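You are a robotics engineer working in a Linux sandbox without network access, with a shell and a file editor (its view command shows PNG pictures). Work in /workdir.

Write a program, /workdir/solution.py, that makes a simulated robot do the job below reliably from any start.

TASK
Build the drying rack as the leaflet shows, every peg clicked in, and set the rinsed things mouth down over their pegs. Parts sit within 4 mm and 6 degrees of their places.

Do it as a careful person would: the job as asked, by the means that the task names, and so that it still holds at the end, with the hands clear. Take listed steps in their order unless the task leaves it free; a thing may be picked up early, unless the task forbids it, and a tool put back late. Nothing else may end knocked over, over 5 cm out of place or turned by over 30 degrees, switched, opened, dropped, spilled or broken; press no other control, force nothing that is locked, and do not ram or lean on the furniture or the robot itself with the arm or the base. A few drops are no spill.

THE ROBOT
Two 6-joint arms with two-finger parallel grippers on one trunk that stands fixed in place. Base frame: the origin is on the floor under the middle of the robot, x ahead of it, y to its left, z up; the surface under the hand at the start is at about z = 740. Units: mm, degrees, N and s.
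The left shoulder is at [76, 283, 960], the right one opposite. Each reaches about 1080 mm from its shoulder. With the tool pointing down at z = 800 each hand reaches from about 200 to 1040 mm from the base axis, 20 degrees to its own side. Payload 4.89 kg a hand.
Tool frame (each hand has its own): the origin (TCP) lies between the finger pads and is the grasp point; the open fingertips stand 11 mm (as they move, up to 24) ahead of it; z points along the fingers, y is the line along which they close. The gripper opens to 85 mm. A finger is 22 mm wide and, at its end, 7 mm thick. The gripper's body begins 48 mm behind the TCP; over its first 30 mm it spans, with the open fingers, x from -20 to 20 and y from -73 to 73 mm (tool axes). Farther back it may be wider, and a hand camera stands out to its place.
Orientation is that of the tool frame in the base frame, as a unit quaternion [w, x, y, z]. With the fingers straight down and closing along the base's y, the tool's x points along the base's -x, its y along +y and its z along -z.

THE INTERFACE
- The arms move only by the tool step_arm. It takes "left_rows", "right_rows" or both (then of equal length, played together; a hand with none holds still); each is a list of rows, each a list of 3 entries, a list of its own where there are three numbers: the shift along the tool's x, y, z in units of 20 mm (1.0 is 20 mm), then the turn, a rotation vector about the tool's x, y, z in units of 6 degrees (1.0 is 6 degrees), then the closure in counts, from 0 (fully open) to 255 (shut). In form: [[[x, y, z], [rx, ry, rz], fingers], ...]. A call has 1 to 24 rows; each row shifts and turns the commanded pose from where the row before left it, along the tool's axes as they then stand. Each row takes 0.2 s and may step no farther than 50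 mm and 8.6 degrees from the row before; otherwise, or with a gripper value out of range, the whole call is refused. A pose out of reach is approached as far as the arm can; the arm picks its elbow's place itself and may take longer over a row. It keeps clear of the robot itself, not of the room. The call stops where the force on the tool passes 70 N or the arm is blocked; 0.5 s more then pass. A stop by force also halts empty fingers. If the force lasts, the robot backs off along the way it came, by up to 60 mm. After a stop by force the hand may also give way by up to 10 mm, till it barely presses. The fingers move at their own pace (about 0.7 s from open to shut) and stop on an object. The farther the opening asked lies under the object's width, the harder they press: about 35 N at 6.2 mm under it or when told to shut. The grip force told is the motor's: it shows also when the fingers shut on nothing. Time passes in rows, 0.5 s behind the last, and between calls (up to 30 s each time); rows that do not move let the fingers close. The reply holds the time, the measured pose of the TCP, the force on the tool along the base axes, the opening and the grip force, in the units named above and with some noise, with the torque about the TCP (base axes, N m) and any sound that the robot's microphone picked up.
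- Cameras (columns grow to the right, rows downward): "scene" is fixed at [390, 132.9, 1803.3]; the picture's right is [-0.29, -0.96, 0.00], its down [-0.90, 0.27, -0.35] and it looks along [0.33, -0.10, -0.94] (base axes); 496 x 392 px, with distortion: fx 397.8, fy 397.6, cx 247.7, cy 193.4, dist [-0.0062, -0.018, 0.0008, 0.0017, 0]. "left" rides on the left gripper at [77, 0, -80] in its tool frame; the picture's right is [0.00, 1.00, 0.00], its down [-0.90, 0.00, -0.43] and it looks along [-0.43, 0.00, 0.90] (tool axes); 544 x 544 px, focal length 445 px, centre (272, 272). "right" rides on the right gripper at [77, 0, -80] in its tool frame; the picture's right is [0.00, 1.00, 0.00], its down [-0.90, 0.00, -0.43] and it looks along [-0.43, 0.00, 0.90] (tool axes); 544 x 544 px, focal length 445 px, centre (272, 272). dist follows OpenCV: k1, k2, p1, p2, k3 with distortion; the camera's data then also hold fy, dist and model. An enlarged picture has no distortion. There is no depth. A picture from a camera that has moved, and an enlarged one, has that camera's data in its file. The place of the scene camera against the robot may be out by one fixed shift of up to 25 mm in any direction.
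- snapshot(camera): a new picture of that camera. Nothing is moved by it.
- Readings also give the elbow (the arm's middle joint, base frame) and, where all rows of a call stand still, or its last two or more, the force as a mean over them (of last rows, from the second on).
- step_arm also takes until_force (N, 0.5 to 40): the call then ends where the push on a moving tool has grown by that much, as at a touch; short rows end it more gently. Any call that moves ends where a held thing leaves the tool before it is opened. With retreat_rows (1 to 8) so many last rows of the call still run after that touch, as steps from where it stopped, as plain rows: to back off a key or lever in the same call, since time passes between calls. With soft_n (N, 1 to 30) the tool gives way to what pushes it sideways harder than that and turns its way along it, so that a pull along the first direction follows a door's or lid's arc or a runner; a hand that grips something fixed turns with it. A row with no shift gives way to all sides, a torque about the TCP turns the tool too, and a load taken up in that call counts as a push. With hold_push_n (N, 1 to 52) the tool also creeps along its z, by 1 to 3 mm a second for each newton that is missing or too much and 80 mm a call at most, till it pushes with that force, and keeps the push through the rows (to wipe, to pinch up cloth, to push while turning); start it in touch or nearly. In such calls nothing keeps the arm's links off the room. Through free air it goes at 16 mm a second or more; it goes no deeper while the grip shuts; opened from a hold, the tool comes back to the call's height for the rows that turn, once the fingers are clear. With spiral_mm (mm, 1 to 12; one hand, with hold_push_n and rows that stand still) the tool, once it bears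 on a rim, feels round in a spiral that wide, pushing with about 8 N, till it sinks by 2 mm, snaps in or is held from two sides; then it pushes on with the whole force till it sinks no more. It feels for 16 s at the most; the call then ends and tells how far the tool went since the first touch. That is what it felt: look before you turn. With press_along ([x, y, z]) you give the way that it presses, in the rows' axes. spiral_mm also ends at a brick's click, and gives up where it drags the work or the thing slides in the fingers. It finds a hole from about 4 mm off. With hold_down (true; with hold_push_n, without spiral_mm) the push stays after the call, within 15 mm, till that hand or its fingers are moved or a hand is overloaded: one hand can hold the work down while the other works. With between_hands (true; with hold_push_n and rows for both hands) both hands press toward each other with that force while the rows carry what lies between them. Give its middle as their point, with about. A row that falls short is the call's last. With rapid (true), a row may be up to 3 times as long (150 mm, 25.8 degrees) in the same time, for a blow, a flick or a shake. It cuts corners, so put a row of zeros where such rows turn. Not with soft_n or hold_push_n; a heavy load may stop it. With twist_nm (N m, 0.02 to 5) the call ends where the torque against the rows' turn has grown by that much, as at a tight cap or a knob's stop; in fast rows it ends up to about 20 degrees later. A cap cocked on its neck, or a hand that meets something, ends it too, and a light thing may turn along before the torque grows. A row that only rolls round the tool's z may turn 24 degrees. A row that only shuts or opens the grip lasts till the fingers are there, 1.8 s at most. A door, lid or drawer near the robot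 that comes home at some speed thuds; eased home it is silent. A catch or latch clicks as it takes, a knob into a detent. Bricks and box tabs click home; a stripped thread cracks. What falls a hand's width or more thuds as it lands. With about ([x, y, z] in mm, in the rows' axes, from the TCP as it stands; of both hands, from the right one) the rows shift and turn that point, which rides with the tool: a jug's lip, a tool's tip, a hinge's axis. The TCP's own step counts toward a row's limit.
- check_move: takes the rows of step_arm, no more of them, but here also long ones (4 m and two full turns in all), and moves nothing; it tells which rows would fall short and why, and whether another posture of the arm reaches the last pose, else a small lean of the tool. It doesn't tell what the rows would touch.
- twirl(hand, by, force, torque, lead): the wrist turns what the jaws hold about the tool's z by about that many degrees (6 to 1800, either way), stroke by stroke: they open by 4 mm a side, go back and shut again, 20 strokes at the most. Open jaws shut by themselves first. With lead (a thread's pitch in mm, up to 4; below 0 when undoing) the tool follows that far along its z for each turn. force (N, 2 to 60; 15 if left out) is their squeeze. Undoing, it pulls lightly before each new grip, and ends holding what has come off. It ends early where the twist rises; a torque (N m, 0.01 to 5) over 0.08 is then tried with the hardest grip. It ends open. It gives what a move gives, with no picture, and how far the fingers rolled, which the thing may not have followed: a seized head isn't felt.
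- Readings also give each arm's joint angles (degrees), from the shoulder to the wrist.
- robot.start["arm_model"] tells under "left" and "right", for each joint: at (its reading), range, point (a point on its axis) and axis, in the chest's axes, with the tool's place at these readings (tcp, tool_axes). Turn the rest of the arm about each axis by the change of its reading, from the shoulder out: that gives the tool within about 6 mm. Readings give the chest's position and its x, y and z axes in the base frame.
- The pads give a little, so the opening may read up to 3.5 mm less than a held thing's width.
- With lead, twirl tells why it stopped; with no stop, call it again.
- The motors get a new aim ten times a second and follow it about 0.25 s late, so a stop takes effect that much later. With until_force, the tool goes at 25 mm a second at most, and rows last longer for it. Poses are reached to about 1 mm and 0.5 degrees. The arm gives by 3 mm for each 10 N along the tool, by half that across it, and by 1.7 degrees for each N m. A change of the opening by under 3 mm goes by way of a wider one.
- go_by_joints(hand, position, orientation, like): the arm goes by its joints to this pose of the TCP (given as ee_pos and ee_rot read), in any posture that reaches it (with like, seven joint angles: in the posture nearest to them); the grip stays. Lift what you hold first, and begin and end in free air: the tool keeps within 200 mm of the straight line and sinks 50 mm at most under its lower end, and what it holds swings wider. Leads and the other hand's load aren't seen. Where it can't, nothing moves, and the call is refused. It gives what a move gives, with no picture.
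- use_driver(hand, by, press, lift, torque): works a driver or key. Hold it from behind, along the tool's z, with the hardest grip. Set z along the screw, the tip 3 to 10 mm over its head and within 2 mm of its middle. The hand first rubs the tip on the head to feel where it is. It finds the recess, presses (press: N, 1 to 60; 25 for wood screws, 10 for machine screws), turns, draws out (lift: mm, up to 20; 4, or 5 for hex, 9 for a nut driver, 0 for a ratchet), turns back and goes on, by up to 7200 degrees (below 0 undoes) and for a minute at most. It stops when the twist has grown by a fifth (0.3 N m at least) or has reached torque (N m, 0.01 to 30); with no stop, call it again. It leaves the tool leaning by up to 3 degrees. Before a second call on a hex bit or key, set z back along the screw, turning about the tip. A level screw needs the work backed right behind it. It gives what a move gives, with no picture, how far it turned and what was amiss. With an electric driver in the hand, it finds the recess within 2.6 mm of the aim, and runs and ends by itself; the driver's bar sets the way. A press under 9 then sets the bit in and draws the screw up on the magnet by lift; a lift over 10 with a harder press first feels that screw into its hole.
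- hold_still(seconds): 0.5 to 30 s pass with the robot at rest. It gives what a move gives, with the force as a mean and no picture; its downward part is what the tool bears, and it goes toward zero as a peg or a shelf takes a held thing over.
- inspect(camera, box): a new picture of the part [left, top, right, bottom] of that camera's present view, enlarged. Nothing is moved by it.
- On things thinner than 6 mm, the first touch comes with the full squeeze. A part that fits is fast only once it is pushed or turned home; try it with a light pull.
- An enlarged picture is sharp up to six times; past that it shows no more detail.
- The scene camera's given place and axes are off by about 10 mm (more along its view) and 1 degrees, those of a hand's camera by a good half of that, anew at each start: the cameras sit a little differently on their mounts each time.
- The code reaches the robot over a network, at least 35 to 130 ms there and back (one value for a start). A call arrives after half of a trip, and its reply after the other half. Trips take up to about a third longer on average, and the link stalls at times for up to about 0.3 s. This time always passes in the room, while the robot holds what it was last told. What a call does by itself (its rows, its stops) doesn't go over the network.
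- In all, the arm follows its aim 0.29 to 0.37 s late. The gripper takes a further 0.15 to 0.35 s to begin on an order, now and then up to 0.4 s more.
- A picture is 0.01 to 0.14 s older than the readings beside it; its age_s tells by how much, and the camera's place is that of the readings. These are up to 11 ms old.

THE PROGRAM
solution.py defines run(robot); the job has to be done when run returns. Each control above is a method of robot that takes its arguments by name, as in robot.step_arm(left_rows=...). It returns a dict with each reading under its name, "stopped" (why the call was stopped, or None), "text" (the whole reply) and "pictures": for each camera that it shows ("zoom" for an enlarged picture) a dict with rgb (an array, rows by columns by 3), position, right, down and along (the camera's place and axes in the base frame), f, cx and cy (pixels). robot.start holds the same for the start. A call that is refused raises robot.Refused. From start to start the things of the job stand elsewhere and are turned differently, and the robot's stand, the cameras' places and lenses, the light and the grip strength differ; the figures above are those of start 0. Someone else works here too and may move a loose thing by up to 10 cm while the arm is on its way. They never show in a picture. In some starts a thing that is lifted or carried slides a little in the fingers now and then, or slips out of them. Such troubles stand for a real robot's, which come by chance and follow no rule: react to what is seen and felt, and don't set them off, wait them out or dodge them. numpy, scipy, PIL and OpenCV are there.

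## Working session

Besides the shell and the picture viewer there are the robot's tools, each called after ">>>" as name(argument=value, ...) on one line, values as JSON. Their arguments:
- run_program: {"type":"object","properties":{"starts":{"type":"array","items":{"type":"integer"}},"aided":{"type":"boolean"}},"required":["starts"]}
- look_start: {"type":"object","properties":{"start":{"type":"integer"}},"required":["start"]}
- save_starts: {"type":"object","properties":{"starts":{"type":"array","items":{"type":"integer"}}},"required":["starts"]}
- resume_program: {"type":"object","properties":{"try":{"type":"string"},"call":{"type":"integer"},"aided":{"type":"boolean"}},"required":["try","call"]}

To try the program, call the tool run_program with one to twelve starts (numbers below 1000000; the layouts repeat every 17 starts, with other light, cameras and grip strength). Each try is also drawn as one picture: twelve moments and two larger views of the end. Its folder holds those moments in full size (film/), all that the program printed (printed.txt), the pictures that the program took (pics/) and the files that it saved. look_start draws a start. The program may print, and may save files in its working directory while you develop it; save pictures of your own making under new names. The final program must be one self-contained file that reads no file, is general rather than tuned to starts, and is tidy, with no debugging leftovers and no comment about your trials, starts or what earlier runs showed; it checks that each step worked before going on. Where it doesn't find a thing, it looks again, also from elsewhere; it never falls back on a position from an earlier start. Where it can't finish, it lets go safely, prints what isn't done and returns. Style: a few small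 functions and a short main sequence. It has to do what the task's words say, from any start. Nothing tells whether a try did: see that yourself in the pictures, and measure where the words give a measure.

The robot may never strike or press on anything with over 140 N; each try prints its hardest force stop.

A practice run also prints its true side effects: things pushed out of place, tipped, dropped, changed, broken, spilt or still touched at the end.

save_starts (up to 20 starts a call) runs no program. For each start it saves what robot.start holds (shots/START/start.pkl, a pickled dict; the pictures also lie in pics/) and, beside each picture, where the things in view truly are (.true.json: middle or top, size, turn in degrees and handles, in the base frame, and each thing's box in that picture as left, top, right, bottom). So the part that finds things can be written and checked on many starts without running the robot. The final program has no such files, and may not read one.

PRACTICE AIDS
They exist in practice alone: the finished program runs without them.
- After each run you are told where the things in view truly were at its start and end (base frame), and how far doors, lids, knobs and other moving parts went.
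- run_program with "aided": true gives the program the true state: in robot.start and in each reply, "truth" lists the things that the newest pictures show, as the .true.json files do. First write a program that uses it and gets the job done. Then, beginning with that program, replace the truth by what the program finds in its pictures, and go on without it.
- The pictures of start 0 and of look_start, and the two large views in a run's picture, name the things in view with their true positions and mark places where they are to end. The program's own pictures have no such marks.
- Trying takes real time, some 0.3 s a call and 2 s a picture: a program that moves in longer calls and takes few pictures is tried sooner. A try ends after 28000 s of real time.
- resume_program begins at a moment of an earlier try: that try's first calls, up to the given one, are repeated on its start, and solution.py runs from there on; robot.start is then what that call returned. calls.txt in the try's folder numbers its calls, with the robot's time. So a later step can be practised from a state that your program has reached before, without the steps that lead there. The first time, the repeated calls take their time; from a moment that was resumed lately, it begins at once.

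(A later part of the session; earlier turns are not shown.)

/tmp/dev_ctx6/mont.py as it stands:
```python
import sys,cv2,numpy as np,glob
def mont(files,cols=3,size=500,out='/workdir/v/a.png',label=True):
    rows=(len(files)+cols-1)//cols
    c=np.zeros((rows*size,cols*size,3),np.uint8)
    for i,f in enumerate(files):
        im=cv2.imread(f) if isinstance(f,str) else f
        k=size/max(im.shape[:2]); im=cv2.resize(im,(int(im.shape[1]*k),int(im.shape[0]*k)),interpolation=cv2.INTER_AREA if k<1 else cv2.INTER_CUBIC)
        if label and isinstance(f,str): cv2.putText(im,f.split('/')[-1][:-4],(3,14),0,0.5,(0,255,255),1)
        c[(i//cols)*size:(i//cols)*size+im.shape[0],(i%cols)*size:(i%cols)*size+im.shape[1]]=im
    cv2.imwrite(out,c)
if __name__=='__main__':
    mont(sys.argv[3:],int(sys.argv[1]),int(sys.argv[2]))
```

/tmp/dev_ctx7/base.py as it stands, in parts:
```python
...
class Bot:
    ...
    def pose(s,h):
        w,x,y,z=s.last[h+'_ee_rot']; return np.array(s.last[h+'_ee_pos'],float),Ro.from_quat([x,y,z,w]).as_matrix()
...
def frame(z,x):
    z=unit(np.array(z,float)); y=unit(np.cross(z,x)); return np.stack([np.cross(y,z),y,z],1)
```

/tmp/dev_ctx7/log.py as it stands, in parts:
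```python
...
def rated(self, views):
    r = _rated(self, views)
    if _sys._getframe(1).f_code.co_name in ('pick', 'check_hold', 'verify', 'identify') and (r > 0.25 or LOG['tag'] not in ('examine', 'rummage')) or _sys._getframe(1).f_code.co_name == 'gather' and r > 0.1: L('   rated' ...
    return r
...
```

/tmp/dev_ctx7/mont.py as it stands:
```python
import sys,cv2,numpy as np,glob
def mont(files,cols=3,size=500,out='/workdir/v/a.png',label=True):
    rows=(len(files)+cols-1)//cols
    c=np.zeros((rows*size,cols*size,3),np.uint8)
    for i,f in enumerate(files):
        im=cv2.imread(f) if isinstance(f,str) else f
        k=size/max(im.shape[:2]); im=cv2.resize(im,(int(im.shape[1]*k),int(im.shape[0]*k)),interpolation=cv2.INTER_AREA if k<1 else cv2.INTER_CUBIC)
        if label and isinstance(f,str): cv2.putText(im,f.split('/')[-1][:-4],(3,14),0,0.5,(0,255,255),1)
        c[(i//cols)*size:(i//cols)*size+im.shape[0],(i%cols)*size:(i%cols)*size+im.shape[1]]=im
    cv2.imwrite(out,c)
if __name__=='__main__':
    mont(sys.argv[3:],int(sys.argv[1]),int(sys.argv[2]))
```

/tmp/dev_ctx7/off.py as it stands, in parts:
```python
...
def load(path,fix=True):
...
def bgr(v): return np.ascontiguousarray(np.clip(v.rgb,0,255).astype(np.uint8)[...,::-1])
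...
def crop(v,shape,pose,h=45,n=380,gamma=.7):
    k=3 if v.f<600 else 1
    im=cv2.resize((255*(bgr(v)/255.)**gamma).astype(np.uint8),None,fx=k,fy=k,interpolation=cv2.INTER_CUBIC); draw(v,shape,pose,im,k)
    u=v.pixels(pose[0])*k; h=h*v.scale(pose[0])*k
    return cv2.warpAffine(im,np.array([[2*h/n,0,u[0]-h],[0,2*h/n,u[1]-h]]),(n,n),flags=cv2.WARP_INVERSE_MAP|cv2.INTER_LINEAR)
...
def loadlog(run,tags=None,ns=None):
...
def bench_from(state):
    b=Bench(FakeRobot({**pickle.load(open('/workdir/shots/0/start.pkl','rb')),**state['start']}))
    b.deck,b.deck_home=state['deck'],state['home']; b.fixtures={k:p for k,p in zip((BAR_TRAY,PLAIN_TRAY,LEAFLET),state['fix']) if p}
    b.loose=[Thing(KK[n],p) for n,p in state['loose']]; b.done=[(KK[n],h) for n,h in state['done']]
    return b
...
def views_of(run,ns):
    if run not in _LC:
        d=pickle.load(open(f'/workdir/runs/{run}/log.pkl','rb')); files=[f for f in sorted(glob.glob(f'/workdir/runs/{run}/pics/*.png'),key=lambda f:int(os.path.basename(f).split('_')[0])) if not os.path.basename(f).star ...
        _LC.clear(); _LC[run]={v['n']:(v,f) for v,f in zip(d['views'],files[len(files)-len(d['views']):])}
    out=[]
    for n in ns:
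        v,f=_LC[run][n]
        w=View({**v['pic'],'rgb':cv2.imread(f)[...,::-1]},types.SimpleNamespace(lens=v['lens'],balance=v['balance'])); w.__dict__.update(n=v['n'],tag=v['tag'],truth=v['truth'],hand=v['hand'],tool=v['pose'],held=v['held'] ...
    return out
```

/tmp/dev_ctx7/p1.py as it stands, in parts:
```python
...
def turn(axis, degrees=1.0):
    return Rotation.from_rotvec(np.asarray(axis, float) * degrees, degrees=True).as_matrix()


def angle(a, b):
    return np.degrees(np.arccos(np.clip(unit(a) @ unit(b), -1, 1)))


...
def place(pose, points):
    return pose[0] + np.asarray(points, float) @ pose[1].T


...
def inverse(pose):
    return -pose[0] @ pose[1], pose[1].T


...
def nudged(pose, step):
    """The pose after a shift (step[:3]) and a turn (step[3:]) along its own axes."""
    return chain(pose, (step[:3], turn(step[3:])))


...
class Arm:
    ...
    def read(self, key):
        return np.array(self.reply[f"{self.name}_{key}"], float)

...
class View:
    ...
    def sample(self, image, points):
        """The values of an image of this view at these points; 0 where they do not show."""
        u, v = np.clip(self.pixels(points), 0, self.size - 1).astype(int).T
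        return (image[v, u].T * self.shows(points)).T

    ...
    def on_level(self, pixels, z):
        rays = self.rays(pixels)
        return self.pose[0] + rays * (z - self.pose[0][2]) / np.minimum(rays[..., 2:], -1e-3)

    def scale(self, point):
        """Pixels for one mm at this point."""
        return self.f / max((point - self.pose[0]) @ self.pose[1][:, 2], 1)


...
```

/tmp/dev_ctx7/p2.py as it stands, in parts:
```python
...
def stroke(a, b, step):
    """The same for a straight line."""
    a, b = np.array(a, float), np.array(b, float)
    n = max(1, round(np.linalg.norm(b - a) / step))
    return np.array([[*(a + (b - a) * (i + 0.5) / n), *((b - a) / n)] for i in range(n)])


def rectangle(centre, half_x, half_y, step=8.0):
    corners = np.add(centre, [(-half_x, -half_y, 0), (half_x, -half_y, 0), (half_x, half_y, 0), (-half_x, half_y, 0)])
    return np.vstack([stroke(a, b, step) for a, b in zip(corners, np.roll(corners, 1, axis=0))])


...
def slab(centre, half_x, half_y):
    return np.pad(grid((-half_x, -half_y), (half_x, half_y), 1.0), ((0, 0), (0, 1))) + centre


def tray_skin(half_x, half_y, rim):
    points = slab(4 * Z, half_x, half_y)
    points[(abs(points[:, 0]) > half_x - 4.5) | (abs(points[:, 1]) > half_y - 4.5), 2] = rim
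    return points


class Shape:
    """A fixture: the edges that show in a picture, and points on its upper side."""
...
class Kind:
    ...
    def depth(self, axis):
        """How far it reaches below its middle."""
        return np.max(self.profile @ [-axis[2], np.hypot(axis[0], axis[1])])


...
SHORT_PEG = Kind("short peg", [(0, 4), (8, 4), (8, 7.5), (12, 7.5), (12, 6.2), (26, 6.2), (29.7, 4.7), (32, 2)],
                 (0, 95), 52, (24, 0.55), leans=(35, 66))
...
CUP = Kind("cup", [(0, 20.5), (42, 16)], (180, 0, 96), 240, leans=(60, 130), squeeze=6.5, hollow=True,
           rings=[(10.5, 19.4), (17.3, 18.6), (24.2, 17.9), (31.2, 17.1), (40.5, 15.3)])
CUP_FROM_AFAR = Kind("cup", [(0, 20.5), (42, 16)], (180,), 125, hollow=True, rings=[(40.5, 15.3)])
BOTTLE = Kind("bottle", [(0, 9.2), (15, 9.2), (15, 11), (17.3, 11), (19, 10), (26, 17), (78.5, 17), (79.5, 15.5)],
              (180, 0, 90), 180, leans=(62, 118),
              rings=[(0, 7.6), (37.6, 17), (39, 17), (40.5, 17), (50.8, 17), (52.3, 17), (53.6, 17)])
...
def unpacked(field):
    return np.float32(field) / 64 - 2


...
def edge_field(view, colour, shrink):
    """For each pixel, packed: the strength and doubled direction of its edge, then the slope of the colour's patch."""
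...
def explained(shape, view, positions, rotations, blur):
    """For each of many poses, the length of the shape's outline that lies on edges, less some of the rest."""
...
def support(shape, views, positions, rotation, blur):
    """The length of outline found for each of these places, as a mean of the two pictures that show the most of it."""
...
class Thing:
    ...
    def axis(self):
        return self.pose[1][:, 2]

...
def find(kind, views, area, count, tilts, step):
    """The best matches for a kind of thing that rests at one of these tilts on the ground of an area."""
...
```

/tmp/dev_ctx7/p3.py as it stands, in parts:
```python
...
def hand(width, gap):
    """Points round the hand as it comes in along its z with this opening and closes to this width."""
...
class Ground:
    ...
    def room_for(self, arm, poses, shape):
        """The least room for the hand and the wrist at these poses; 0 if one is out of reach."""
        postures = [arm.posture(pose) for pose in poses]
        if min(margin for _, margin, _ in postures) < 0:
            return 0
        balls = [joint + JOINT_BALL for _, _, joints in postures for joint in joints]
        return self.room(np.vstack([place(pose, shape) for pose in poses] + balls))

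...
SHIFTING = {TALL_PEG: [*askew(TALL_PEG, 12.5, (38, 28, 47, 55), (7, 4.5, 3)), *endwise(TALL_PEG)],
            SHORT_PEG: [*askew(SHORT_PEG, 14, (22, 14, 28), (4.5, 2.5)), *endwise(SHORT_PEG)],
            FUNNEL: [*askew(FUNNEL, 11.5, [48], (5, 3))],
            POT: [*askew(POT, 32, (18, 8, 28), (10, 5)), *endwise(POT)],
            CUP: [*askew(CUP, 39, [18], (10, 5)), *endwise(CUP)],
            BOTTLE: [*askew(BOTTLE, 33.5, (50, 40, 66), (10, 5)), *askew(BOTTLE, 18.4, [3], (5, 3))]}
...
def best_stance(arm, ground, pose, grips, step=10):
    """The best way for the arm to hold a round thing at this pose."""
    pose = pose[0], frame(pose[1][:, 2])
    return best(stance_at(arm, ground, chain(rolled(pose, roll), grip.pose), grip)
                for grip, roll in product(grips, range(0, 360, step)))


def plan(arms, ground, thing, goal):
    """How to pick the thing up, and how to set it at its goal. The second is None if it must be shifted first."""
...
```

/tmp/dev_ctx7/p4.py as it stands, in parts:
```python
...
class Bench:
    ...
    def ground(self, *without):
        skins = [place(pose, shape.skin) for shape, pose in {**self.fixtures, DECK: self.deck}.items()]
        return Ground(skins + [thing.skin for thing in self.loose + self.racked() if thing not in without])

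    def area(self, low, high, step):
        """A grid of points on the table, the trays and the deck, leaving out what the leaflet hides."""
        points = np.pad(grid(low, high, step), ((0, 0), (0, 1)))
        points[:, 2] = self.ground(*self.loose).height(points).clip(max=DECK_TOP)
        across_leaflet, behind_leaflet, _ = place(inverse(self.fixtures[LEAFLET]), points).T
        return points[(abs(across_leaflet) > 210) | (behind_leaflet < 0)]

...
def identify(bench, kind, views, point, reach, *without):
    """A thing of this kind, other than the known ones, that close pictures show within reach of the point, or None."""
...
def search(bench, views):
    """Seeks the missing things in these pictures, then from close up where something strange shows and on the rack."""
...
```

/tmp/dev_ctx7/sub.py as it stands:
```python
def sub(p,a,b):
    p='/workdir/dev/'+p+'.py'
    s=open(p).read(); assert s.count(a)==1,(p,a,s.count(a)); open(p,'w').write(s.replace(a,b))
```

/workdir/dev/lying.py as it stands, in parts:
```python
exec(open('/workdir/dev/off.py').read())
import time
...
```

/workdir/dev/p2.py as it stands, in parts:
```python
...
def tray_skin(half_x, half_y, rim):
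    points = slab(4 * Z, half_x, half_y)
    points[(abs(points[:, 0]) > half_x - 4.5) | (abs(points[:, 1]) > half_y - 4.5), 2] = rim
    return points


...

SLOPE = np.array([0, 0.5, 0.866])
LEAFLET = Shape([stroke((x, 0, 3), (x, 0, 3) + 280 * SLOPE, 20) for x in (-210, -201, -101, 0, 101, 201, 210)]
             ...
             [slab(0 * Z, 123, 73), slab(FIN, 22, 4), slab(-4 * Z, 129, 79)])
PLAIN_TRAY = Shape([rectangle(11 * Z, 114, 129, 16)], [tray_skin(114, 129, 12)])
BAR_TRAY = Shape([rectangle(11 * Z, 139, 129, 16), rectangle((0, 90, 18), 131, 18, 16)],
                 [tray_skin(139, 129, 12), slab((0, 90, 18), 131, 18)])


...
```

```bash
cd /workdir; python3 - <<'E'
import re,glob,numpy as np
for f in sorted(glob.glob('/workdir/runs/02[6-9]_*/log.txt')+glob.glob('/workdir/runs/03*/log.txt')):
    L=open(f).read().split('\n'); plan=None
    for i,l in enumerate(L):
        if ' -> ' in l and ' w' in l and ' = ' in l: plan=l
        if re.search(r's +take ',l):
            j=i+1; touch=[]
            while not re.search(r' = .* held|!! take',L[j]) and j<len(L)-1:
                if 'as much as was asked' in L[j]: touch.append(L[j])
                j+=1
            if touch: print(f[14:25],l[:58].strip(),'|',re.search(r'\[.*?\]',touch[-1])[0],'|',L[j][12:55].strip(),'|',plan[12:70])
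E
cat > /tmp/a.py <<'E'
exec(open('/workdir/dev/off.py').read())
BAR=Shape([stroke((-130,y,18),(130,y,18),4) for y in (72,108)],[slab((0,90,18),130,18)])
steps = np.arange(-4,4.1,.25)[:,None]*Y
def fit(shape,views,pose,blur=0.45,w=3):
    position,rotation=pose
    sc=sum(explained(shape, view, place(pose,steps), np.tile(rotation, (len(steps),1,1)), blur) for view in views)
    s2=sc-w*(steps**2).sum(axis=1)
    return float(steps[s2.argmax()][1]), round(float(sc.max()-np.median(sc)))
for run in sorted(glob.glob('/workdir/runs/03[23]_*')+glob.glob('/workdir/runs/02[78]_*')):
    run=run.split('/')[-1]
    V,S=loadlog(run,tags=('examine',),ns=range(400)); ns=sorted(V); out=[]
    d=pickle.load(open(f'/workdir/runs/{run}/log.pkl','rb'))
    T=[t for v in d['views'] if v['n']<300 for t in v['truth'] if t['name']=='job tray' and t['centre'][2]==749 and v['tag']=='survey']
    for a,c in zip(ns[::2],ns[1::2]):
        k=max(k for k in S if k<=a)
        if S[k]['fix'][0] is None: continue
        P=S[k]['fix'][0]; p=place(inverse(P),V[a].on_level(V[a].size/2,752))
        out.append(f"{p[1]:.0f}:{fit(BAR,[V[a],V[c]],P)}".replace(' ',''))
    print(run,T and ((np.array(T[0]['centre'])-P[0])@P[1])[1].round(1),' '.join(out))
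E
python3 /tmp/a.py
```

```text
027_start61 280   502s   take short peg [766.1 319.4 751.3] tilt 94 e | [762.7 320.1 773.5] | = left held [-6.3  0.  21.6] ax [-8.  56 |   = left w-99 at [763.  320.  773.9] tilt 25 gap 37 cost 2
029_start68 268   480s   take tall peg [756.5  78.5 749.5] tilt 95 er | [764.7  53.6 772.3] | !! take the fingers did not close on the |   = left w-85 at [764.5  53.6 766.2] tilt 8 gap 17.5 cost 
029_start68 330   592s   take tall peg [756.6  78.6 749.3] tilt 96 er | [761.8  53.4 774.5] | !! take the fingers did not close on the |   = left w-89 at [762.3  53.1 768.2] tilt 6 gap 17.5 cost 
033_start78 348   625s   take short peg [765.7 320.  751.8] tilt 94 e | [757.  323.6 782.7] | !! take the fingers did not close on the |   = left w-95 at [760.7 321.  774.1] tilt 30 gap 42 cost 2
033_start78 412   749s   take short peg [770.7 327.8 752. ] tilt 93 e | [769.4 326.5 782.8] | !! take the fingers did not close on the |   = left w-101 at [771.6 325.7 773.8] tilt 20 gap 50 cost 
033_start78 476   873s   take short peg [776.4 339.8 751.6] tilt 94 e | [775.2 337.1 782.8] | !! take the fingers did not close on the |   = left w-101 at [777.1 337.5 773.9] tilt 20 gap 50 cost 
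033_start78 539   995s   take short peg [783.7 352.2 751.8] tilt 95 e | [775.7 353.7 781.6] | !! take the fingers did not close on the |   = left w-91 at [778.6 352.7 774.1] tilt 30 gap 50 cost 2
027_start52 [] 138:(0.0,148) 204:(-0.25,2) 110:(-0.25,93) 179:(-0.25,21) 94:(-0.25,31) 181:(-0.25,8) 218:(0.0,0) -91:(0.0,0) -32:(0.75,18)
027_start53 -1.3 -23:(0.0,36) 174:(-0.25,44) 223:(0.0,0) 76:(-0.5,7) -284:(0.0,0) 163:(0.0,1) 100:(-0.5,21) 204:(0.0,0) -13:(0.0,0)
027_start56 -0.1 -59:(0.0,0) 168:(0.0,0) 111:(0.0,48) 207:(0.0,0) -33:(0.5,65) 11:(0.25,101) 13:(-0.25,12) -141:(0.0,2) 127:(-1.75,41) 199:(0.0,0)
027_start58 0.6 -85:(0.0,0) 80:(0.5,28) 167:(1.0,46) 244:(0.0,0) 140:(0.0,0) 184:(0.0,1) 217:(0.0,0) -98:(0.0,0) 127:(0.0,0)
027_start59 [] 131:(0.5,33) 195:(0.0,5) 175:(0.0,0) 181:(0.25,7) 122:(0.0,67) 180:(0.0,18) 179:(0.75,13) -95:(0.0,0) 67:(0.0,0)
027_start61 [] -98:(0.0,2) 134:(1.0,36) 175:(0.25,40) 187:(0.75,29) -36:(0.0,0) 211:(0.0,0) 118:(0.5,191) -178:(0.0,2) 48:(-2.75,65) 231:(0.0,0)
027_start63 [] 32:(2.0,52) 291:(0.25,5) 31:(2.25,35) -48:(0.0,0)
028_start54 -0.7 -77:(0.0,1) -26:(0.5,20) 105:(0.0,51) 216:(0.0,0) 176:(0.0,0) 105:(-0.25,181) 117:(-0.25,95) 112:(-0.25,111) -179:(0.0,1)
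028_start55 0.0 -94:(0.0,1) -46:(0.5,19) 178:(0.5,37) 150:(-0.25,2) -0:(0.0,12) 100:(0.0,0) 207:(0.0,0) 148:(0.0,0) 147:(0.0,0)
028_start57 [] 150:(0.0,65) 191:(0.25,25) 221:(0.0,0) -81:(0.0,0) -129:(0.0,1) 144:(0.25,185) 137:(0.25,43) 38:(0.0,0)
028_start60 0.5 -121:(-4.0,144) -67:(0.0,0) 168:(1.0,75) 101:(0.5,253) 156:(0.0,0) 33:(0.25,6) 64:(0.75,59) -228:(-0.25,8) -85:(0.0,1)
028_start62 [] 224:(0.0,1) 239:(0.0,0) 48:(-1.25,19) 174:(0.5,10) 170:(2.5,54) 135:(1.0,29) 195:(0.0,0) -5:(4.0,252)
028_start64 [] 87:(0.0,40) 158:(-0.25,11) 208:(0.0,1) 101:(-0.75,192) -82:(0.0,1) 190:(0.0,0) 160:(0.75,85) -169:(-0.25,3) -152:(0.0,0)
028_start65 -1.7 64:(0.5,37) 118:(-0.25,25) 215:(0.0,0) 172:(-0.75,32) -245:(0.0,1) 119:(-1.0,91) 160:(-1.0,11) -246:(0.0,1) 176:(0.0,8)
032_start72 0.1 -97:(0.0,0) -69:(0.75,43) 184:(0.25,51) 135:(0.0,45) 2:(0.0,0) -44:(-0.25,3) 102:(0.0,0) 207:(0.0,0)
032_start73 -0.2 -59:(0.0,1) 168:(0.0,0) 114:(0.25,56) 208:(0.0,0) -31:(0.25,65) 12:(0.75,100) 14:(0.0,10) -141:(0.0,0) 114:(-1.75,44) 199:(0.0,0)
032_start74 [] 149:(-0.25,4) 185:(0.5,17) 221:(0.0,0) -81:(0.0,0) -129:(0.0,1) 144:(0.25,118) 135:(0.25,37) 41:(0.0,0) 12:(0.0,0)
032_start75 0.5 -84:(-0.5,11) 80:(0.0,75) 167:(1.5,17) 241:(0.0,0) 139:(0.0,1) 182:(0.0,1) 216:(0.0,0) -96:(0.0,0) 103:(0.0,0)
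032_start76 [] 131:(0.5,48) 195:(0.25,8) 160:(0.5,37) 182:(0.25,9) 123:(0.5,67) 181:(0.25,20) 180:(1.0,13) -97:(0.0,0) 64:(0.0,0)
032_start77 [] -120:(-4.0,182) -85:(-4.0,148) 174:(1.0,59) 100:(1.0,150) 158:(0.0,0) 33:(0.5,6) 64:(1.0,70) -226:(-0.25,6) -82:(0.0,1)
032_start81 1.0 87:(0.5,16) 168:(0.75,27) 194:(0.0,2) 103:(0.25,197) -83:(0.0,0) 190:(0.0,0) 160:(0.25,77) -167:(-0.25,4)
033_start78 [] -100:(-0.25,3) 138:(1.0,12) 173:(1.25,44) 169:(1.5,43) 177:(1.5,61) -36:(0.0,0) 210:(0.0,0) 119:(1.5,196)
033_start79 [] 225:(0.0,0) 240:(0.0,0) 49:(-0.75,13) 173:(0.25,8) 171:(1.5,42) 135:(-0.75,26) 195:(0.0,0) 166:(0.0,27)
033_start80 -0.1 26:(0.25,131) 27:(0.75,37) 82:(0.5,105) 290:(0.25,7) 208:(0.0,0) 212:(0.0,0) 211:(0.0,0) 52:(0.0,37) -77:(0.0,0)
033_start82 -0.3 66:(0.0,31) 66:(0.25,31) 117:(0.25,34) 212:(0.0,0) -49:(0.0,0) 171:(-0.25,37)
033_start83 [] 158:(0.0,0) 85:(1.25,30) 169:(0.0,66) 194:(0.0,0) 69:(0.25,11) -109:(0.0,0) 160:(-0.25,58)
033_start84 [] -125:(-1.75,53) 146:(-0.25,7) 91:(1.5,23) 170:(-0.5,36) -94:(0.0,0) 119:(-0.25,134) 180:(0.0,7) -100:(0.0,0) 73:(-2.5,59)
```

```bash
cd /workdir; cat dev/sub.py; python3 - <<'E'
exec(open('dev/sub.py').read())
sub('p2','> half_x - 4.5) | (abs(points[:, 1]) > half_y - 4.5), 2]','> half_x - 3.5) | (abs(points[:, 1]) > half_y - 3.5), 2]')
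sub('p2','''PLAIN_TRAY = Shape([rectangle(11 * Z, 114, 129, 16)], [tray_skin(114, 129, 12)])
BAR_TRAY = Shape([rectangle(11 * Z, 139, 129, 16), rectangle((0, 90, 18), 131, 18, 16)],
                 [tray_skin(139, 129, 12), slab((0, 90, 18), 131, 18)])
''','''BAR = Shape([rectangle(BAR_MIDDLE, 130, 18, 4)], [slab(BAR_MIDDLE, 130, 18)])
PLAIN_TRAY = Shape([rectangle(11 * Z, 114, 129, 16)], [tray_skin(115, 130, 12)])
BAR_TRAY = Shape([rectangle(11 * Z, 139, 129, 16), rectangle(BAR_MIDDLE, 130, 18, 16)],
                 [tray_skin(140, 130, 12), BAR.skin])
''')
sub('p2','SLOPE = np.array([0, 0.5, 0.866])','SLOPE, BAR_MIDDLE = np.array([0, 0.5, 0.866]), np.array([0, 90, 18.0])')
E
cat > /tmp/a.py <<'E'
exec(open('/workdir/dev/off.py').read())
import time
for run,n,dy in (('033_start78',344,1.5),('027_start61',276,0.6)):
    V,S=loadlog(run,ns=(n,n+2)); k=max(k for k in S if k<=n); b=bench_from(S[k]); views=list(V.values())
    P=b.fixtures[BAR_TRAY]=nudged(b.fixtures[BAR_TRAY],np.array([0,dy,0,0,0,0.]))
    t=[t for t in b.loose if t.kind is SHORT_PEG][0]; t.pose=identify(b,SHORT_PEG,views,t.pose[0],18,t).pose
    print(place(inverse(P),t.ends), len(SHIFTING[SHORT_PEG]))
    g=b.ground(t); t0=time.time()
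    res=[]
    for grip in SHIFTING[SHORT_PEG]:
        s=best_stance(b.arms[0],g,t.pose,[grip],5)
        if s.worth>-np.inf: res.append(s)
    print(time.time()-t0)
    for s in sorted(res,key=lambda s:-s.worth)[:10]:
        loc=place(inverse(s.pose),t.ends)
        h=place(inverse(P),place(s.pose,hand(s.grip.width,s.gap)))
        low=h[h[:,2]<18.5]; 
        print(f"w{s.worth:.0f} cost {s.grip.cost:.0f} gap {s.gap} room {g.room_for(b.arms[0],[s.pose],hand(s.grip.width,s.gap))} tilt {angle(s.pose[1][:,2],-Z):.0f}",'zaxis',s.pose[1][:,2]@P[1],'ends',loc.ravel(),'bar gap',(low[:,1].min()-108).round(1),'rim gap',(h[(h[:,1]>126.5)&(h[:,1]<130.5)][:,2].min(initial=99)-12).round(1))
E
python3 /tmp/a.py
```

```text
def sub(p,a,b):
    p='/workdir/dev/'+p+'.py'
    s=open(p).read(); assert s.count(a)==1,(p,a,s.count(a)); open(p,'w').write(s.replace(a,b))
[[-109.86  120.06   13.09]
 [ -78.48  114.32   10.61]] 212
4.723036766052246
w-69 cost 28 gap 37 room 3 tilt 20 zaxis [-0.01  0.35 -0.94] ends [ -4.55 -15.69  21.86  -9.    16.    21.86] bar gap 0.8 rim gap 1.2
w-100 cost 24 gap 50 room 1 tilt 16 zaxis [-0.03  0.27 -0.96] ends [ -9.   -16.    20.36  -9.    16.    20.36] bar gap -0.5 rim gap -2.4
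w-100 cost 21 gap 50 room 1 tilt 16 zaxis [-0.03  0.27 -0.96] ends [ -2.55 -15.69  20.36  -7.    16.    20.36] bar gap -0.3 rim gap -2.4
w-101 cost 26 gap 50 room 1 tilt 11 zaxis [-0.04  0.18 -0.98] ends [ -9.   -16.    21.86  -9.    16.    21.86] bar gap -0.2 rim gap -2.0
w-105 cost 19 gap 37 room 1 tilt 16 zaxis [-0.03  0.27 -0.96] ends [ -7.   -16.    20.36  -7.    16.    20.36] bar gap -1.3 rim gap -2.0
w-105 cost 24 gap 42 room 1 tilt 20 zaxis [-0.01  0.35 -0.94] ends [ -9.   -16.    18.86  -9.    16.    18.86] bar gap -0.9 rim gap -2.5
w-105 cost 26 gap 50 room 1 tilt 16 zaxis [-0.03  0.27 -0.96] ends [ -4.55 -15.69  20.36  -9.    16.    20.36] bar gap 1.6 rim gap -2.0
w-106 cost 26 gap 50 room 1 tilt 20 zaxis [-0.01  0.35 -0.94] ends [ -4.55 -15.69  18.86  -9.    16.    18.86] bar gap 0.5 rim gap -2.6
w-107 cost 28 gap 50 room 1 tilt 11 zaxis [-0.04  0.18 -0.98] ends [ -2.55 -15.69  21.86  -7.    16.    21.86] bar gap 0.0 rim gap -1.9
w-109 cost 27 gap 42 room 1 tilt 22 zaxis [-0.1   0.36 -0.93] ends [ -9.   -15.88  23.15  -9.    16.    20.36] bar gap -1.1 rim gap -2.0
[[-110.09  120.29   12.34]
 [ -78.72  114.36   10.12]] 212
5.0971360206604
w-88 cost 28 gap 50 room 2 tilt 20 zaxis [-0.    0.35 -0.94] ends [ -4.55 -15.69  21.86  -9.    16.    21.86] bar gap 0.4 rim gap 0.7
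w-105 cost 24 gap 42 room 1 tilt 20 zaxis [-0.    0.35 -0.94] ends [ -9.   -16.    20.36  -9.    16.    20.36] bar gap -1.4 rim gap -1.4
w-106 cost 26 gap 50 room 1 tilt 20 zaxis [-0.    0.35 -0.94] ends [ -4.55 -15.69  20.36  -9.    16.    20.36] bar gap 1.0 rim gap -1.4
w-106 cost 26 gap 42 room 1 tilt 16 zaxis [-0.02  0.27 -0.96] ends [ -9.   -16.    21.86  -9.    16.    21.86] bar gap -0.3 rim gap -1.0
w-107 cost 28 gap 50 room 1 tilt 16 zaxis [-0.02  0.27 -0.96] ends [ -2.55 -15.69  21.86  -7.    16.    21.86] bar gap -0.8 rim gap -1.0
w-108 cost 26 gap 50 room 1 tilt 30 zaxis [ 0.03  0.5  -0.86] ends [ -4.55 -15.69  18.86  -9.    16.    18.86] bar gap -0.9 rim gap -2.0
w-110 cost 29 gap 50 room 1 tilt 22 zaxis [-0.09  0.36 -0.93] ends [ -4.55 -15.57  23.14  -9.    16.    20.36] bar gap 0.4 rim gap -2.0
w-110 cost 27 gap 50 room 1 tilt 31 zaxis [-0.05  0.51 -0.86] ends [ -4.55 -15.57  21.64  -9.    16.    18.86] bar gap -5.1 rim gap -1.7
w-112 cost 24 gap 37 room 1 tilt 25 zaxis [ 0.02  0.43 -0.9 ] ends [ -9.   -16.    18.86  -9.    16.    18.86] bar gap -1.0 rim gap -2.6
w-114 cost 29 gap 42 room 1 tilt 22 zaxis [-0.09  0.36 -0.93] ends [ -2.55 -15.57  23.14  -7.    16.    20.36] bar gap -1.4 rim gap -2.3
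```

```bash
cd /workdir; python3 - <<'E'
import re,glob,numpy as np,collections,pickle
T=collections.defaultdict(list)
for f in sorted(glob.glob('/workdir/runs/03*/log.txt')+glob.glob('/workdir/runs/029*/log.txt')):
    tag=None; S=pickle.load(open(f.replace('.txt','.pkl'),'rb'))['states']; deck=S[max(S)]['deck']
    for l in open(f):
        m=re.match(r' *\d+ +\d+s +(examine|rummage|pick|survey|check_hold|verify|free_hands|persist)',l)
        if m: tag=m[1]
        if re.search(r's +(= |!! )',l) and tag in('examine','rummage'): tag=None
        m=re.search(r'rated (\d\.\d+) ([a-z ]+) \[(.*?)\] tilt (\d+) (?:err \[(.*?)\] ttilt (\d+)|no truth)',l)
        if m and tag in('examine','rummage'):
            p=np.array(m[3].split(),float); q=(p-deck[0])@deck[1]; rack=bool(np.all(abs(q[:2])<(135,85)))
            e=np.linalg.norm(np.array(m[5].split(),float)) if m[5] else None
            lying=30<int(m[4])<150
            T[m[2],'lying' if lying else 'up','true' if e is not None and e<4 else 'none' if e is None else 'false','rack' if rack else 'off'].append(float(m[1]))
for k in sorted(T):
    v=sorted(T[k]); print(k,len(v),v[:5] if k[2]=='true' else v[-6:])
E
```

```text
('bottle', 'lying', 'false', 'off') 59 [0.19, 0.19, 0.23, 0.27, 0.28, 0.28]
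('bottle', 'lying', 'false', 'rack') 95 [0.35, 0.36, 0.36, 0.4, 0.41, 0.42]
('bottle', 'lying', 'true', 'off') 33 [0.72, 0.76, 0.83, 0.87, 0.87]
('bottle', 'lying', 'true', 'rack') 14 [0.86, 0.93, 0.93, 0.94, 0.95]
('bottle', 'up', 'false', 'off') 22 [0.13, 0.13, 0.13, 0.14, 0.16, 0.17]
('bottle', 'up', 'false', 'rack') 36 [0.05, 0.06, 0.07, 0.08, 0.12, 0.26]
('bottle', 'up', 'true', 'off') 85 [0.42, 0.87, 0.87, 0.87, 0.89]
('bottle', 'up', 'true', 'rack') 10 [0.42, 0.54, 0.57, 0.58, 0.58]
('cup', 'lying', 'false', 'off') 75 [0.36, 0.36, 0.37, 0.38, 0.38, 0.4]
('cup', 'lying', 'false', 'rack') 257 [0.44, 0.45, 0.45, 0.46, 0.48, 0.48]
('cup', 'lying', 'true', 'off') 13 [0.54, 0.55, 0.55, 0.55, 0.56]
('cup', 'up', 'false', 'off') 5 [0.0, 0.05, 0.12, 0.12, 0.17]
('cup', 'up', 'false', 'rack') 5 [0.0, 0.0, 0.07, 0.09, 0.19]
('cup', 'up', 'true', 'off') 26 [0.75, 0.82, 0.84, 0.88, 0.99]
('funnel', 'lying', 'true', 'off') 1 [0.89]
('funnel', 'up', 'true', 'off') 21 [0.78, 0.81, 0.81, 0.84, 0.84]
('funnel', 'up', 'true', 'rack') 2 [0.85, 0.9]
('pot', 'lying', 'true', 'off') 4 [0.95, 1.0, 1.04, 1.07]
('pot', 'up', 'true', 'off') 17 [0.72, 0.89, 0.9, 0.94, 0.97]
('pot', 'up', 'true', 'rack') 1 [0.89]
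('short peg', 'lying', 'true', 'off') 29 [0.69, 0.7, 0.86, 0.93, 0.97]
('short peg', 'up', 'true', 'off') 48 [0.72, 0.75, 0.77, 0.78, 0.79]
('short peg', 'up', 'true', 'rack') 3 [0.76, 0.78, 0.85]
('tall peg', 'lying', 'true', 'off') 25 [0.7, 0.84, 0.91, 0.92, 0.93]
('tall peg', 'up', 'true', 'off') 71 [0.66, 0.68, 0.69, 0.7, 0.71]
```

```bash
cd /workdir; grep -h "rated 0.[5-9][0-9] cup.*tilt \(8\|9\|10\)[0-9] " runs/03*/log.txt runs/029*/log.txt | cut -c1-120 | head -20; cat > /tmp/a.py <<'E'
exec(open('/workdir/dev/off.py').read())
V,S=loadlog('033_start78',ns=range(976,985)); b=bench_from(S[max(k for k in S if k<976)])
ims=[]; vs=list(V.values()); print(list(V))
P=np.array([643.5,-435.4,760.5])
for pair in (vs[:2],vs[2:]):
    f=find(CUP,pair,b.area(P-18,P+18,3),1,CUP.tilts,3)[0]; print(f.pose[0],f.rated(pair))
    for v in pair:
        ims.append((255*(bgr(v)/255.)**.6).astype(np.uint8)); ims.append(crop(v,CUP,f.pose,40,500,.5))
mont(ims,4,450)
E
python3 /tmp/a.py
```

```text
 980  1816s       rated 0.56 cup [ 643.2 -435.2  761.3] tilt 97 err [-0.8  0.8  0.3] ttilt 83
 984  1826s      rated 0.54 cup [ 643.5 -435.4  760.5] tilt 97 err [-0.5  0.6 -0.5] ttilt 83
1043  1934s       rated 0.55 cup [ 643.2 -435.3  761.2] tilt 97 err [-0.8  0.7  0.2] ttilt 83
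1160  2162s       rated 0.56 cup [ 643.4 -435.2  761.2] tilt 97 err [-0.6  0.8  0.2] ttilt 83
1219  2272s       rated 0.55 cup [ 643.1 -435.5  761.6] tilt 97 err [-0.9  0.5  0.6] ttilt 83
1334  2495s       rated 0.55 cup [ 643.4 -435.4  761.5] tilt 97 err [-0.6  0.6  0.5] ttilt 83
1432  2714s       rated 0.57 cup [ 643.5 -435.3  761.2] tilt 97 err [-0.5  0.7  0.2] ttilt 83
1020  1957s       rated 0.76 cup [ 357.5 -320.2  757.3] tilt 97 err [-0.5  0.8  0.3] ttilt 83
1024  1971s      rated 0.77 cup [ 357.9 -320.6  756.8] tilt 97 err [-0.1  0.4 -0.2] ttilt 83
1028  1986s      rated 0.83 cup [ 357.3 -321.4  756.6] tilt 97 err [-0.7 -0.4 -0.4] ttilt 83
 909  1675s       rated 0.80 cup [ 398.2 -123.9  757.2] tilt 98 err [-0.8  0.1  0.2] ttilt 83
 913  1684s      rated 0.73 cup [ 398.6 -124.   756.5] tilt 97 err [-0.4 -0.  -0.5] ttilt 83
 928  1674s       rated 0.74 cup [ 460.6 -213.6  758.2] tilt 96 err [-0.4  1.4  1.2] ttilt 83
 932  1681s      rated 0.77 cup [ 460.6 -213.7  758. ] tilt 97 err [-0.4  1.3  1. ] ttilt 83
 935  1691s      rated 0.83 cup [ 460.5 -215.9  755.6] tilt 97 err [-0.5 -0.9 -1.4] ttilt 83
[978, 980, 982, 984]
[ 643.2  -435.25  761.25] 0.5622538791247056
[ 616.56 -475.51  758.59] 0.10505360283041355
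```

View /workdir/v/a.png

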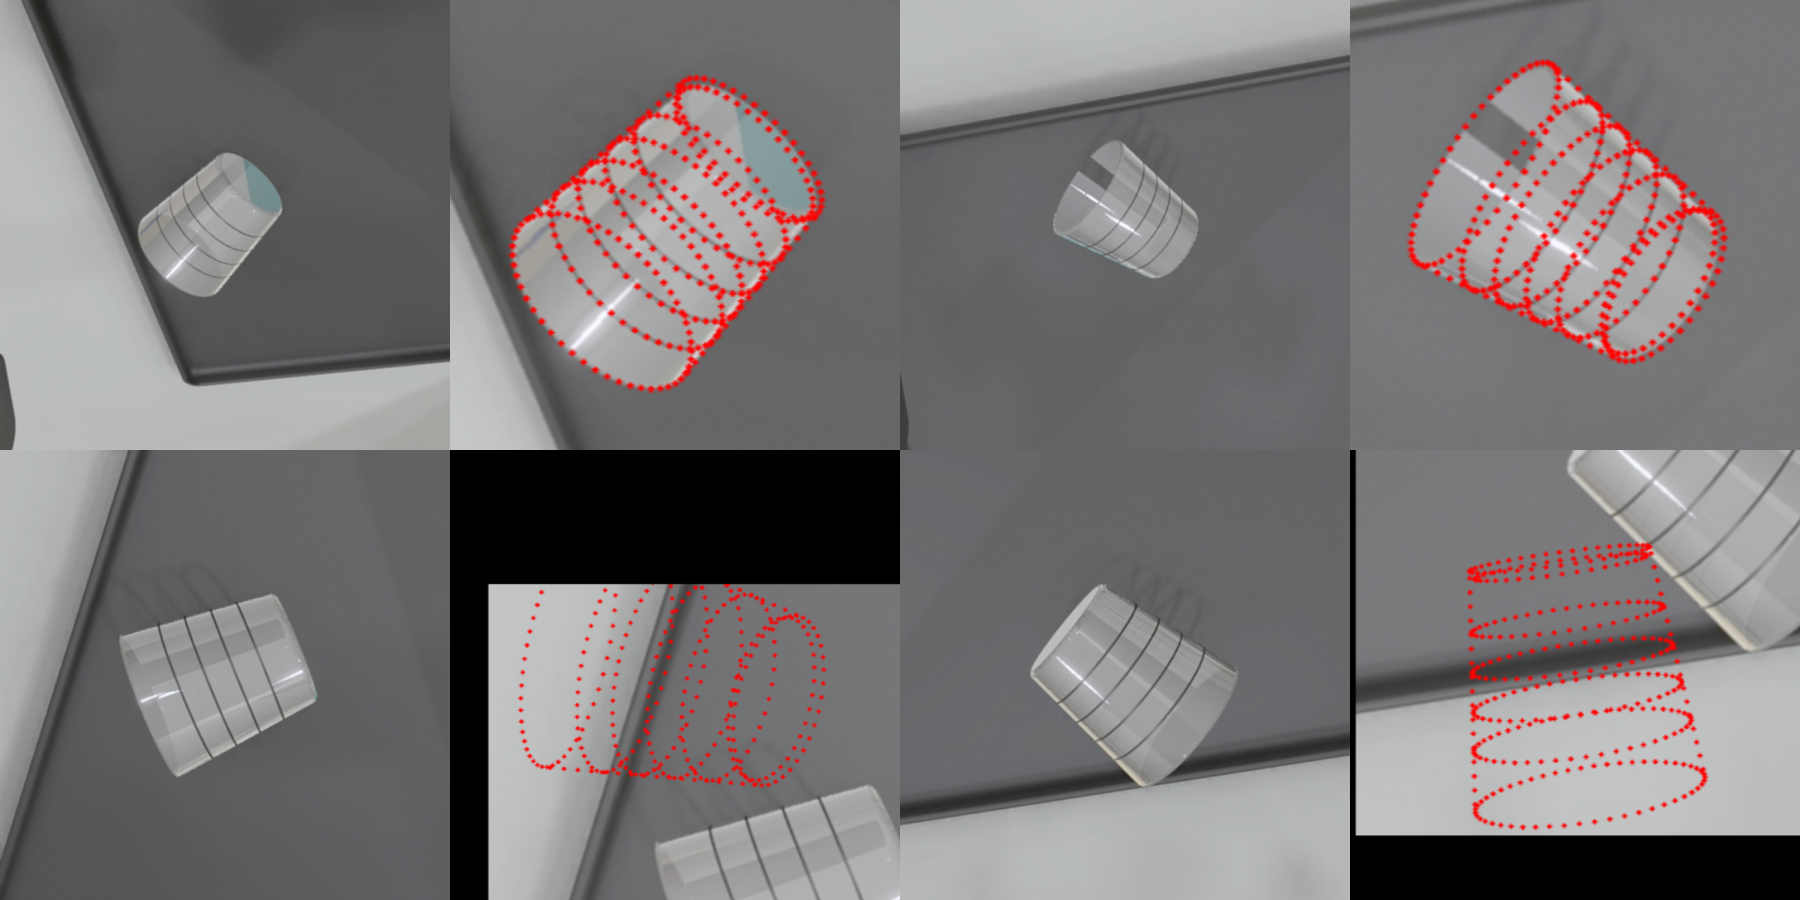

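```bash
cd /workdir; cat > /tmp/a.py <<'E'
exec(open('/workdir/dev/off.py').read())
import time
V,S=loadlog('033_start78',ns=range(920,985)); b=bench_from(S[max(k for k in S if k<976)])
vs=[V[n] for n in (978,980,982,984)]
P=np.array([643.5,-435.4,760.5])
for v in vs: print(v.sample(cv2.GaussianBlur(np.linalg.norm(unpacked(edge_field(v, None, 1)), axis=2), (0, 0), v.f / 40),P[None]))
old=likely_spots
for name,f in (('old',old),('none',lambda kind,views,spots: spots if not kind.colour else old(kind,views,spots))):
    likely_spots=f
    for pair,r in ((vs[:2],42),(vs[2:],18),(vs[2:],18)):
        t0=time.process_time(); x=find(CUP,pair,b.area(P-r,P+r,3),r//12,CUP.tilts,3)[0]; print(name,x.pose[0],round(x.rated(pair),2),round(time.process_time()-t0,1))
    sv=[v for v in V.values() if v.tag=='survey']; area=b.area((250, -700), (1060, 620), 4)
    for k in (BOTTLE,CUP_FROM_AFAR):
        t0=time.process_time(); x=find(k,sv,area,4,k.tilts[:1],4); print(name,k.name,len(sv),[(t.pose[0].round(),round(t.rated(sv),2)) for t in x[:3]],round(time.process_time()-t0,1))
E
python3 /tmp/a.py
```

```text
[0.29]
[0.31]
[0.24]
[0.29]
old [ 643.2  -435.25  761.25] 0.56 3.4
old [ 615.9  -477.86  761.76] 0.1 1.8
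old [ 665.51 -462.41  767.8 ] 0.06 1.9
old bottle 24 [(array([ 655., -119.,  802.]), np.float64(0.26)), (array([656.,   1., 803.]), np.float64(0.25)), (array([655., -57., 803.]), np.float64(0.18))] 11.0
old cup 24 [(array([ 656., -183.,  785.]), np.float64(0.23)), (array([661.,  65., 757.]), np.float64(0.19)), (array([656.,   3., 790.]), np.float64(0.12))] 5.8
none [ 643.19 -435.25  761.26] 0.56 3.9
none [ 665.52 -462.39  767.85] 0.06 1.7
none [ 623.26 -465.11  760.74] 0.07 1.9
none bottle 24 [(array([ 655., -119.,  802.]), np.float64(0.25)), (array([656.,   1., 803.]), np.float64(0.25)), (array([655., -57., 803.]), np.float64(0.18))] 10.7
none cup 24 [(array([ 656., -183.,  785.]), np.float64(0.23)), (array([661.,  65., 757.]), np.float64(0.19)), (array([655., -58., 791.]), np.float64(0.12))] 6.7
```

```bash
cd /workdir; cat > /tmp/a.py <<'E'
exec(open('/workdir/dev/off.py').read())
import time
V,S=loadlog('033_start78',ns=range(976,985)); b=bench_from(S[max(k for k in S if k<976)])
vs=[V[n] for n in (978,980,982,984)]
P=np.array([643.5,-435.4,760.5])
x=find(CUP,vs[:2],b.area(P-42,P+42,3),3,CUP.tilts,3)[0]; print(x.pose[0],x.axis,np.degrees(np.arctan2(x.axis[1],x.axis[0])))
pair=vs[2:]
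for v in pair: print(v.scale(P),v.f,[explained(CUP,v,x.pose[0][None],x.pose[1][None],bl).round() for bl in (.25,.5,1,1.5,2,3)])
area=b.area(P-18,P+18,3); print(np.unique(area[:,2],return_counts=True))
for tilt in CUP.tilts:
    spots=area*(X+Y)+(area[:,2:]+CUP.depth(turn(Y,tilt)@Z))*Z; out=[]
    for h in range(0,360,20) if tilt%180 else [0]:
        s=support(CUP,pair,spots,frame(turn(Z,h)@turn(Y,tilt)@Z),1.5); out.append((round(s.max()),h,spots[s.argmax()].round()))
    print(tilt,sorted(out,key=lambda o:-o[0])[:4])
E
python3 /tmp/a.py
```

```text
[ 643.2  -435.25  761.25] [-0.76  0.64 -0.12] 139.99578814288728
4.529375715053315 1061.6 [array([74.], dtype=float32), array([144.], dtype=float32), array([150.], dtype=float32), array([64.], dtype=float32), array([64.], dtype=float32), array([-53.], dtype=float32)]
4.5307056117467175 1061.6 [array([73.], dtype=float32), array([108.], dtype=float32), array([101.], dtype=float32), array([21.], dtype=float32), array([21.], dtype=float32), array([-119.], dtype=float32)]
(array([744.]), array([169]))
180 [(36, 0, array([ 638., -432.,  765.]))]
0 [(76, 0, array([ 662., -450.,  765.]))]
96 [(62, 100, array([ 662., -453.,  762.])), (54, 280, array([ 662., -453.,  762.])), (44, 120, array([ 662., -453.,  762.])), (12, 80, array([ 652., -453.,  762.]))]
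60 [(65, 280, array([ 662., -453.,  772.])), (41, 260, array([ 658., -453.,  772.])), (28, 240, array([ 656., -450.,  772.])), (0, 0, array([ 626., -453.,  772.]))]
130 [(82, 80, array([ 656., -450.,  770.])), (70, 100, array([ 662., -453.,  770.])), (58, 60, array([ 652., -450.,  770.])), (40, 120, array([ 658., -450.,  770.]))]
```

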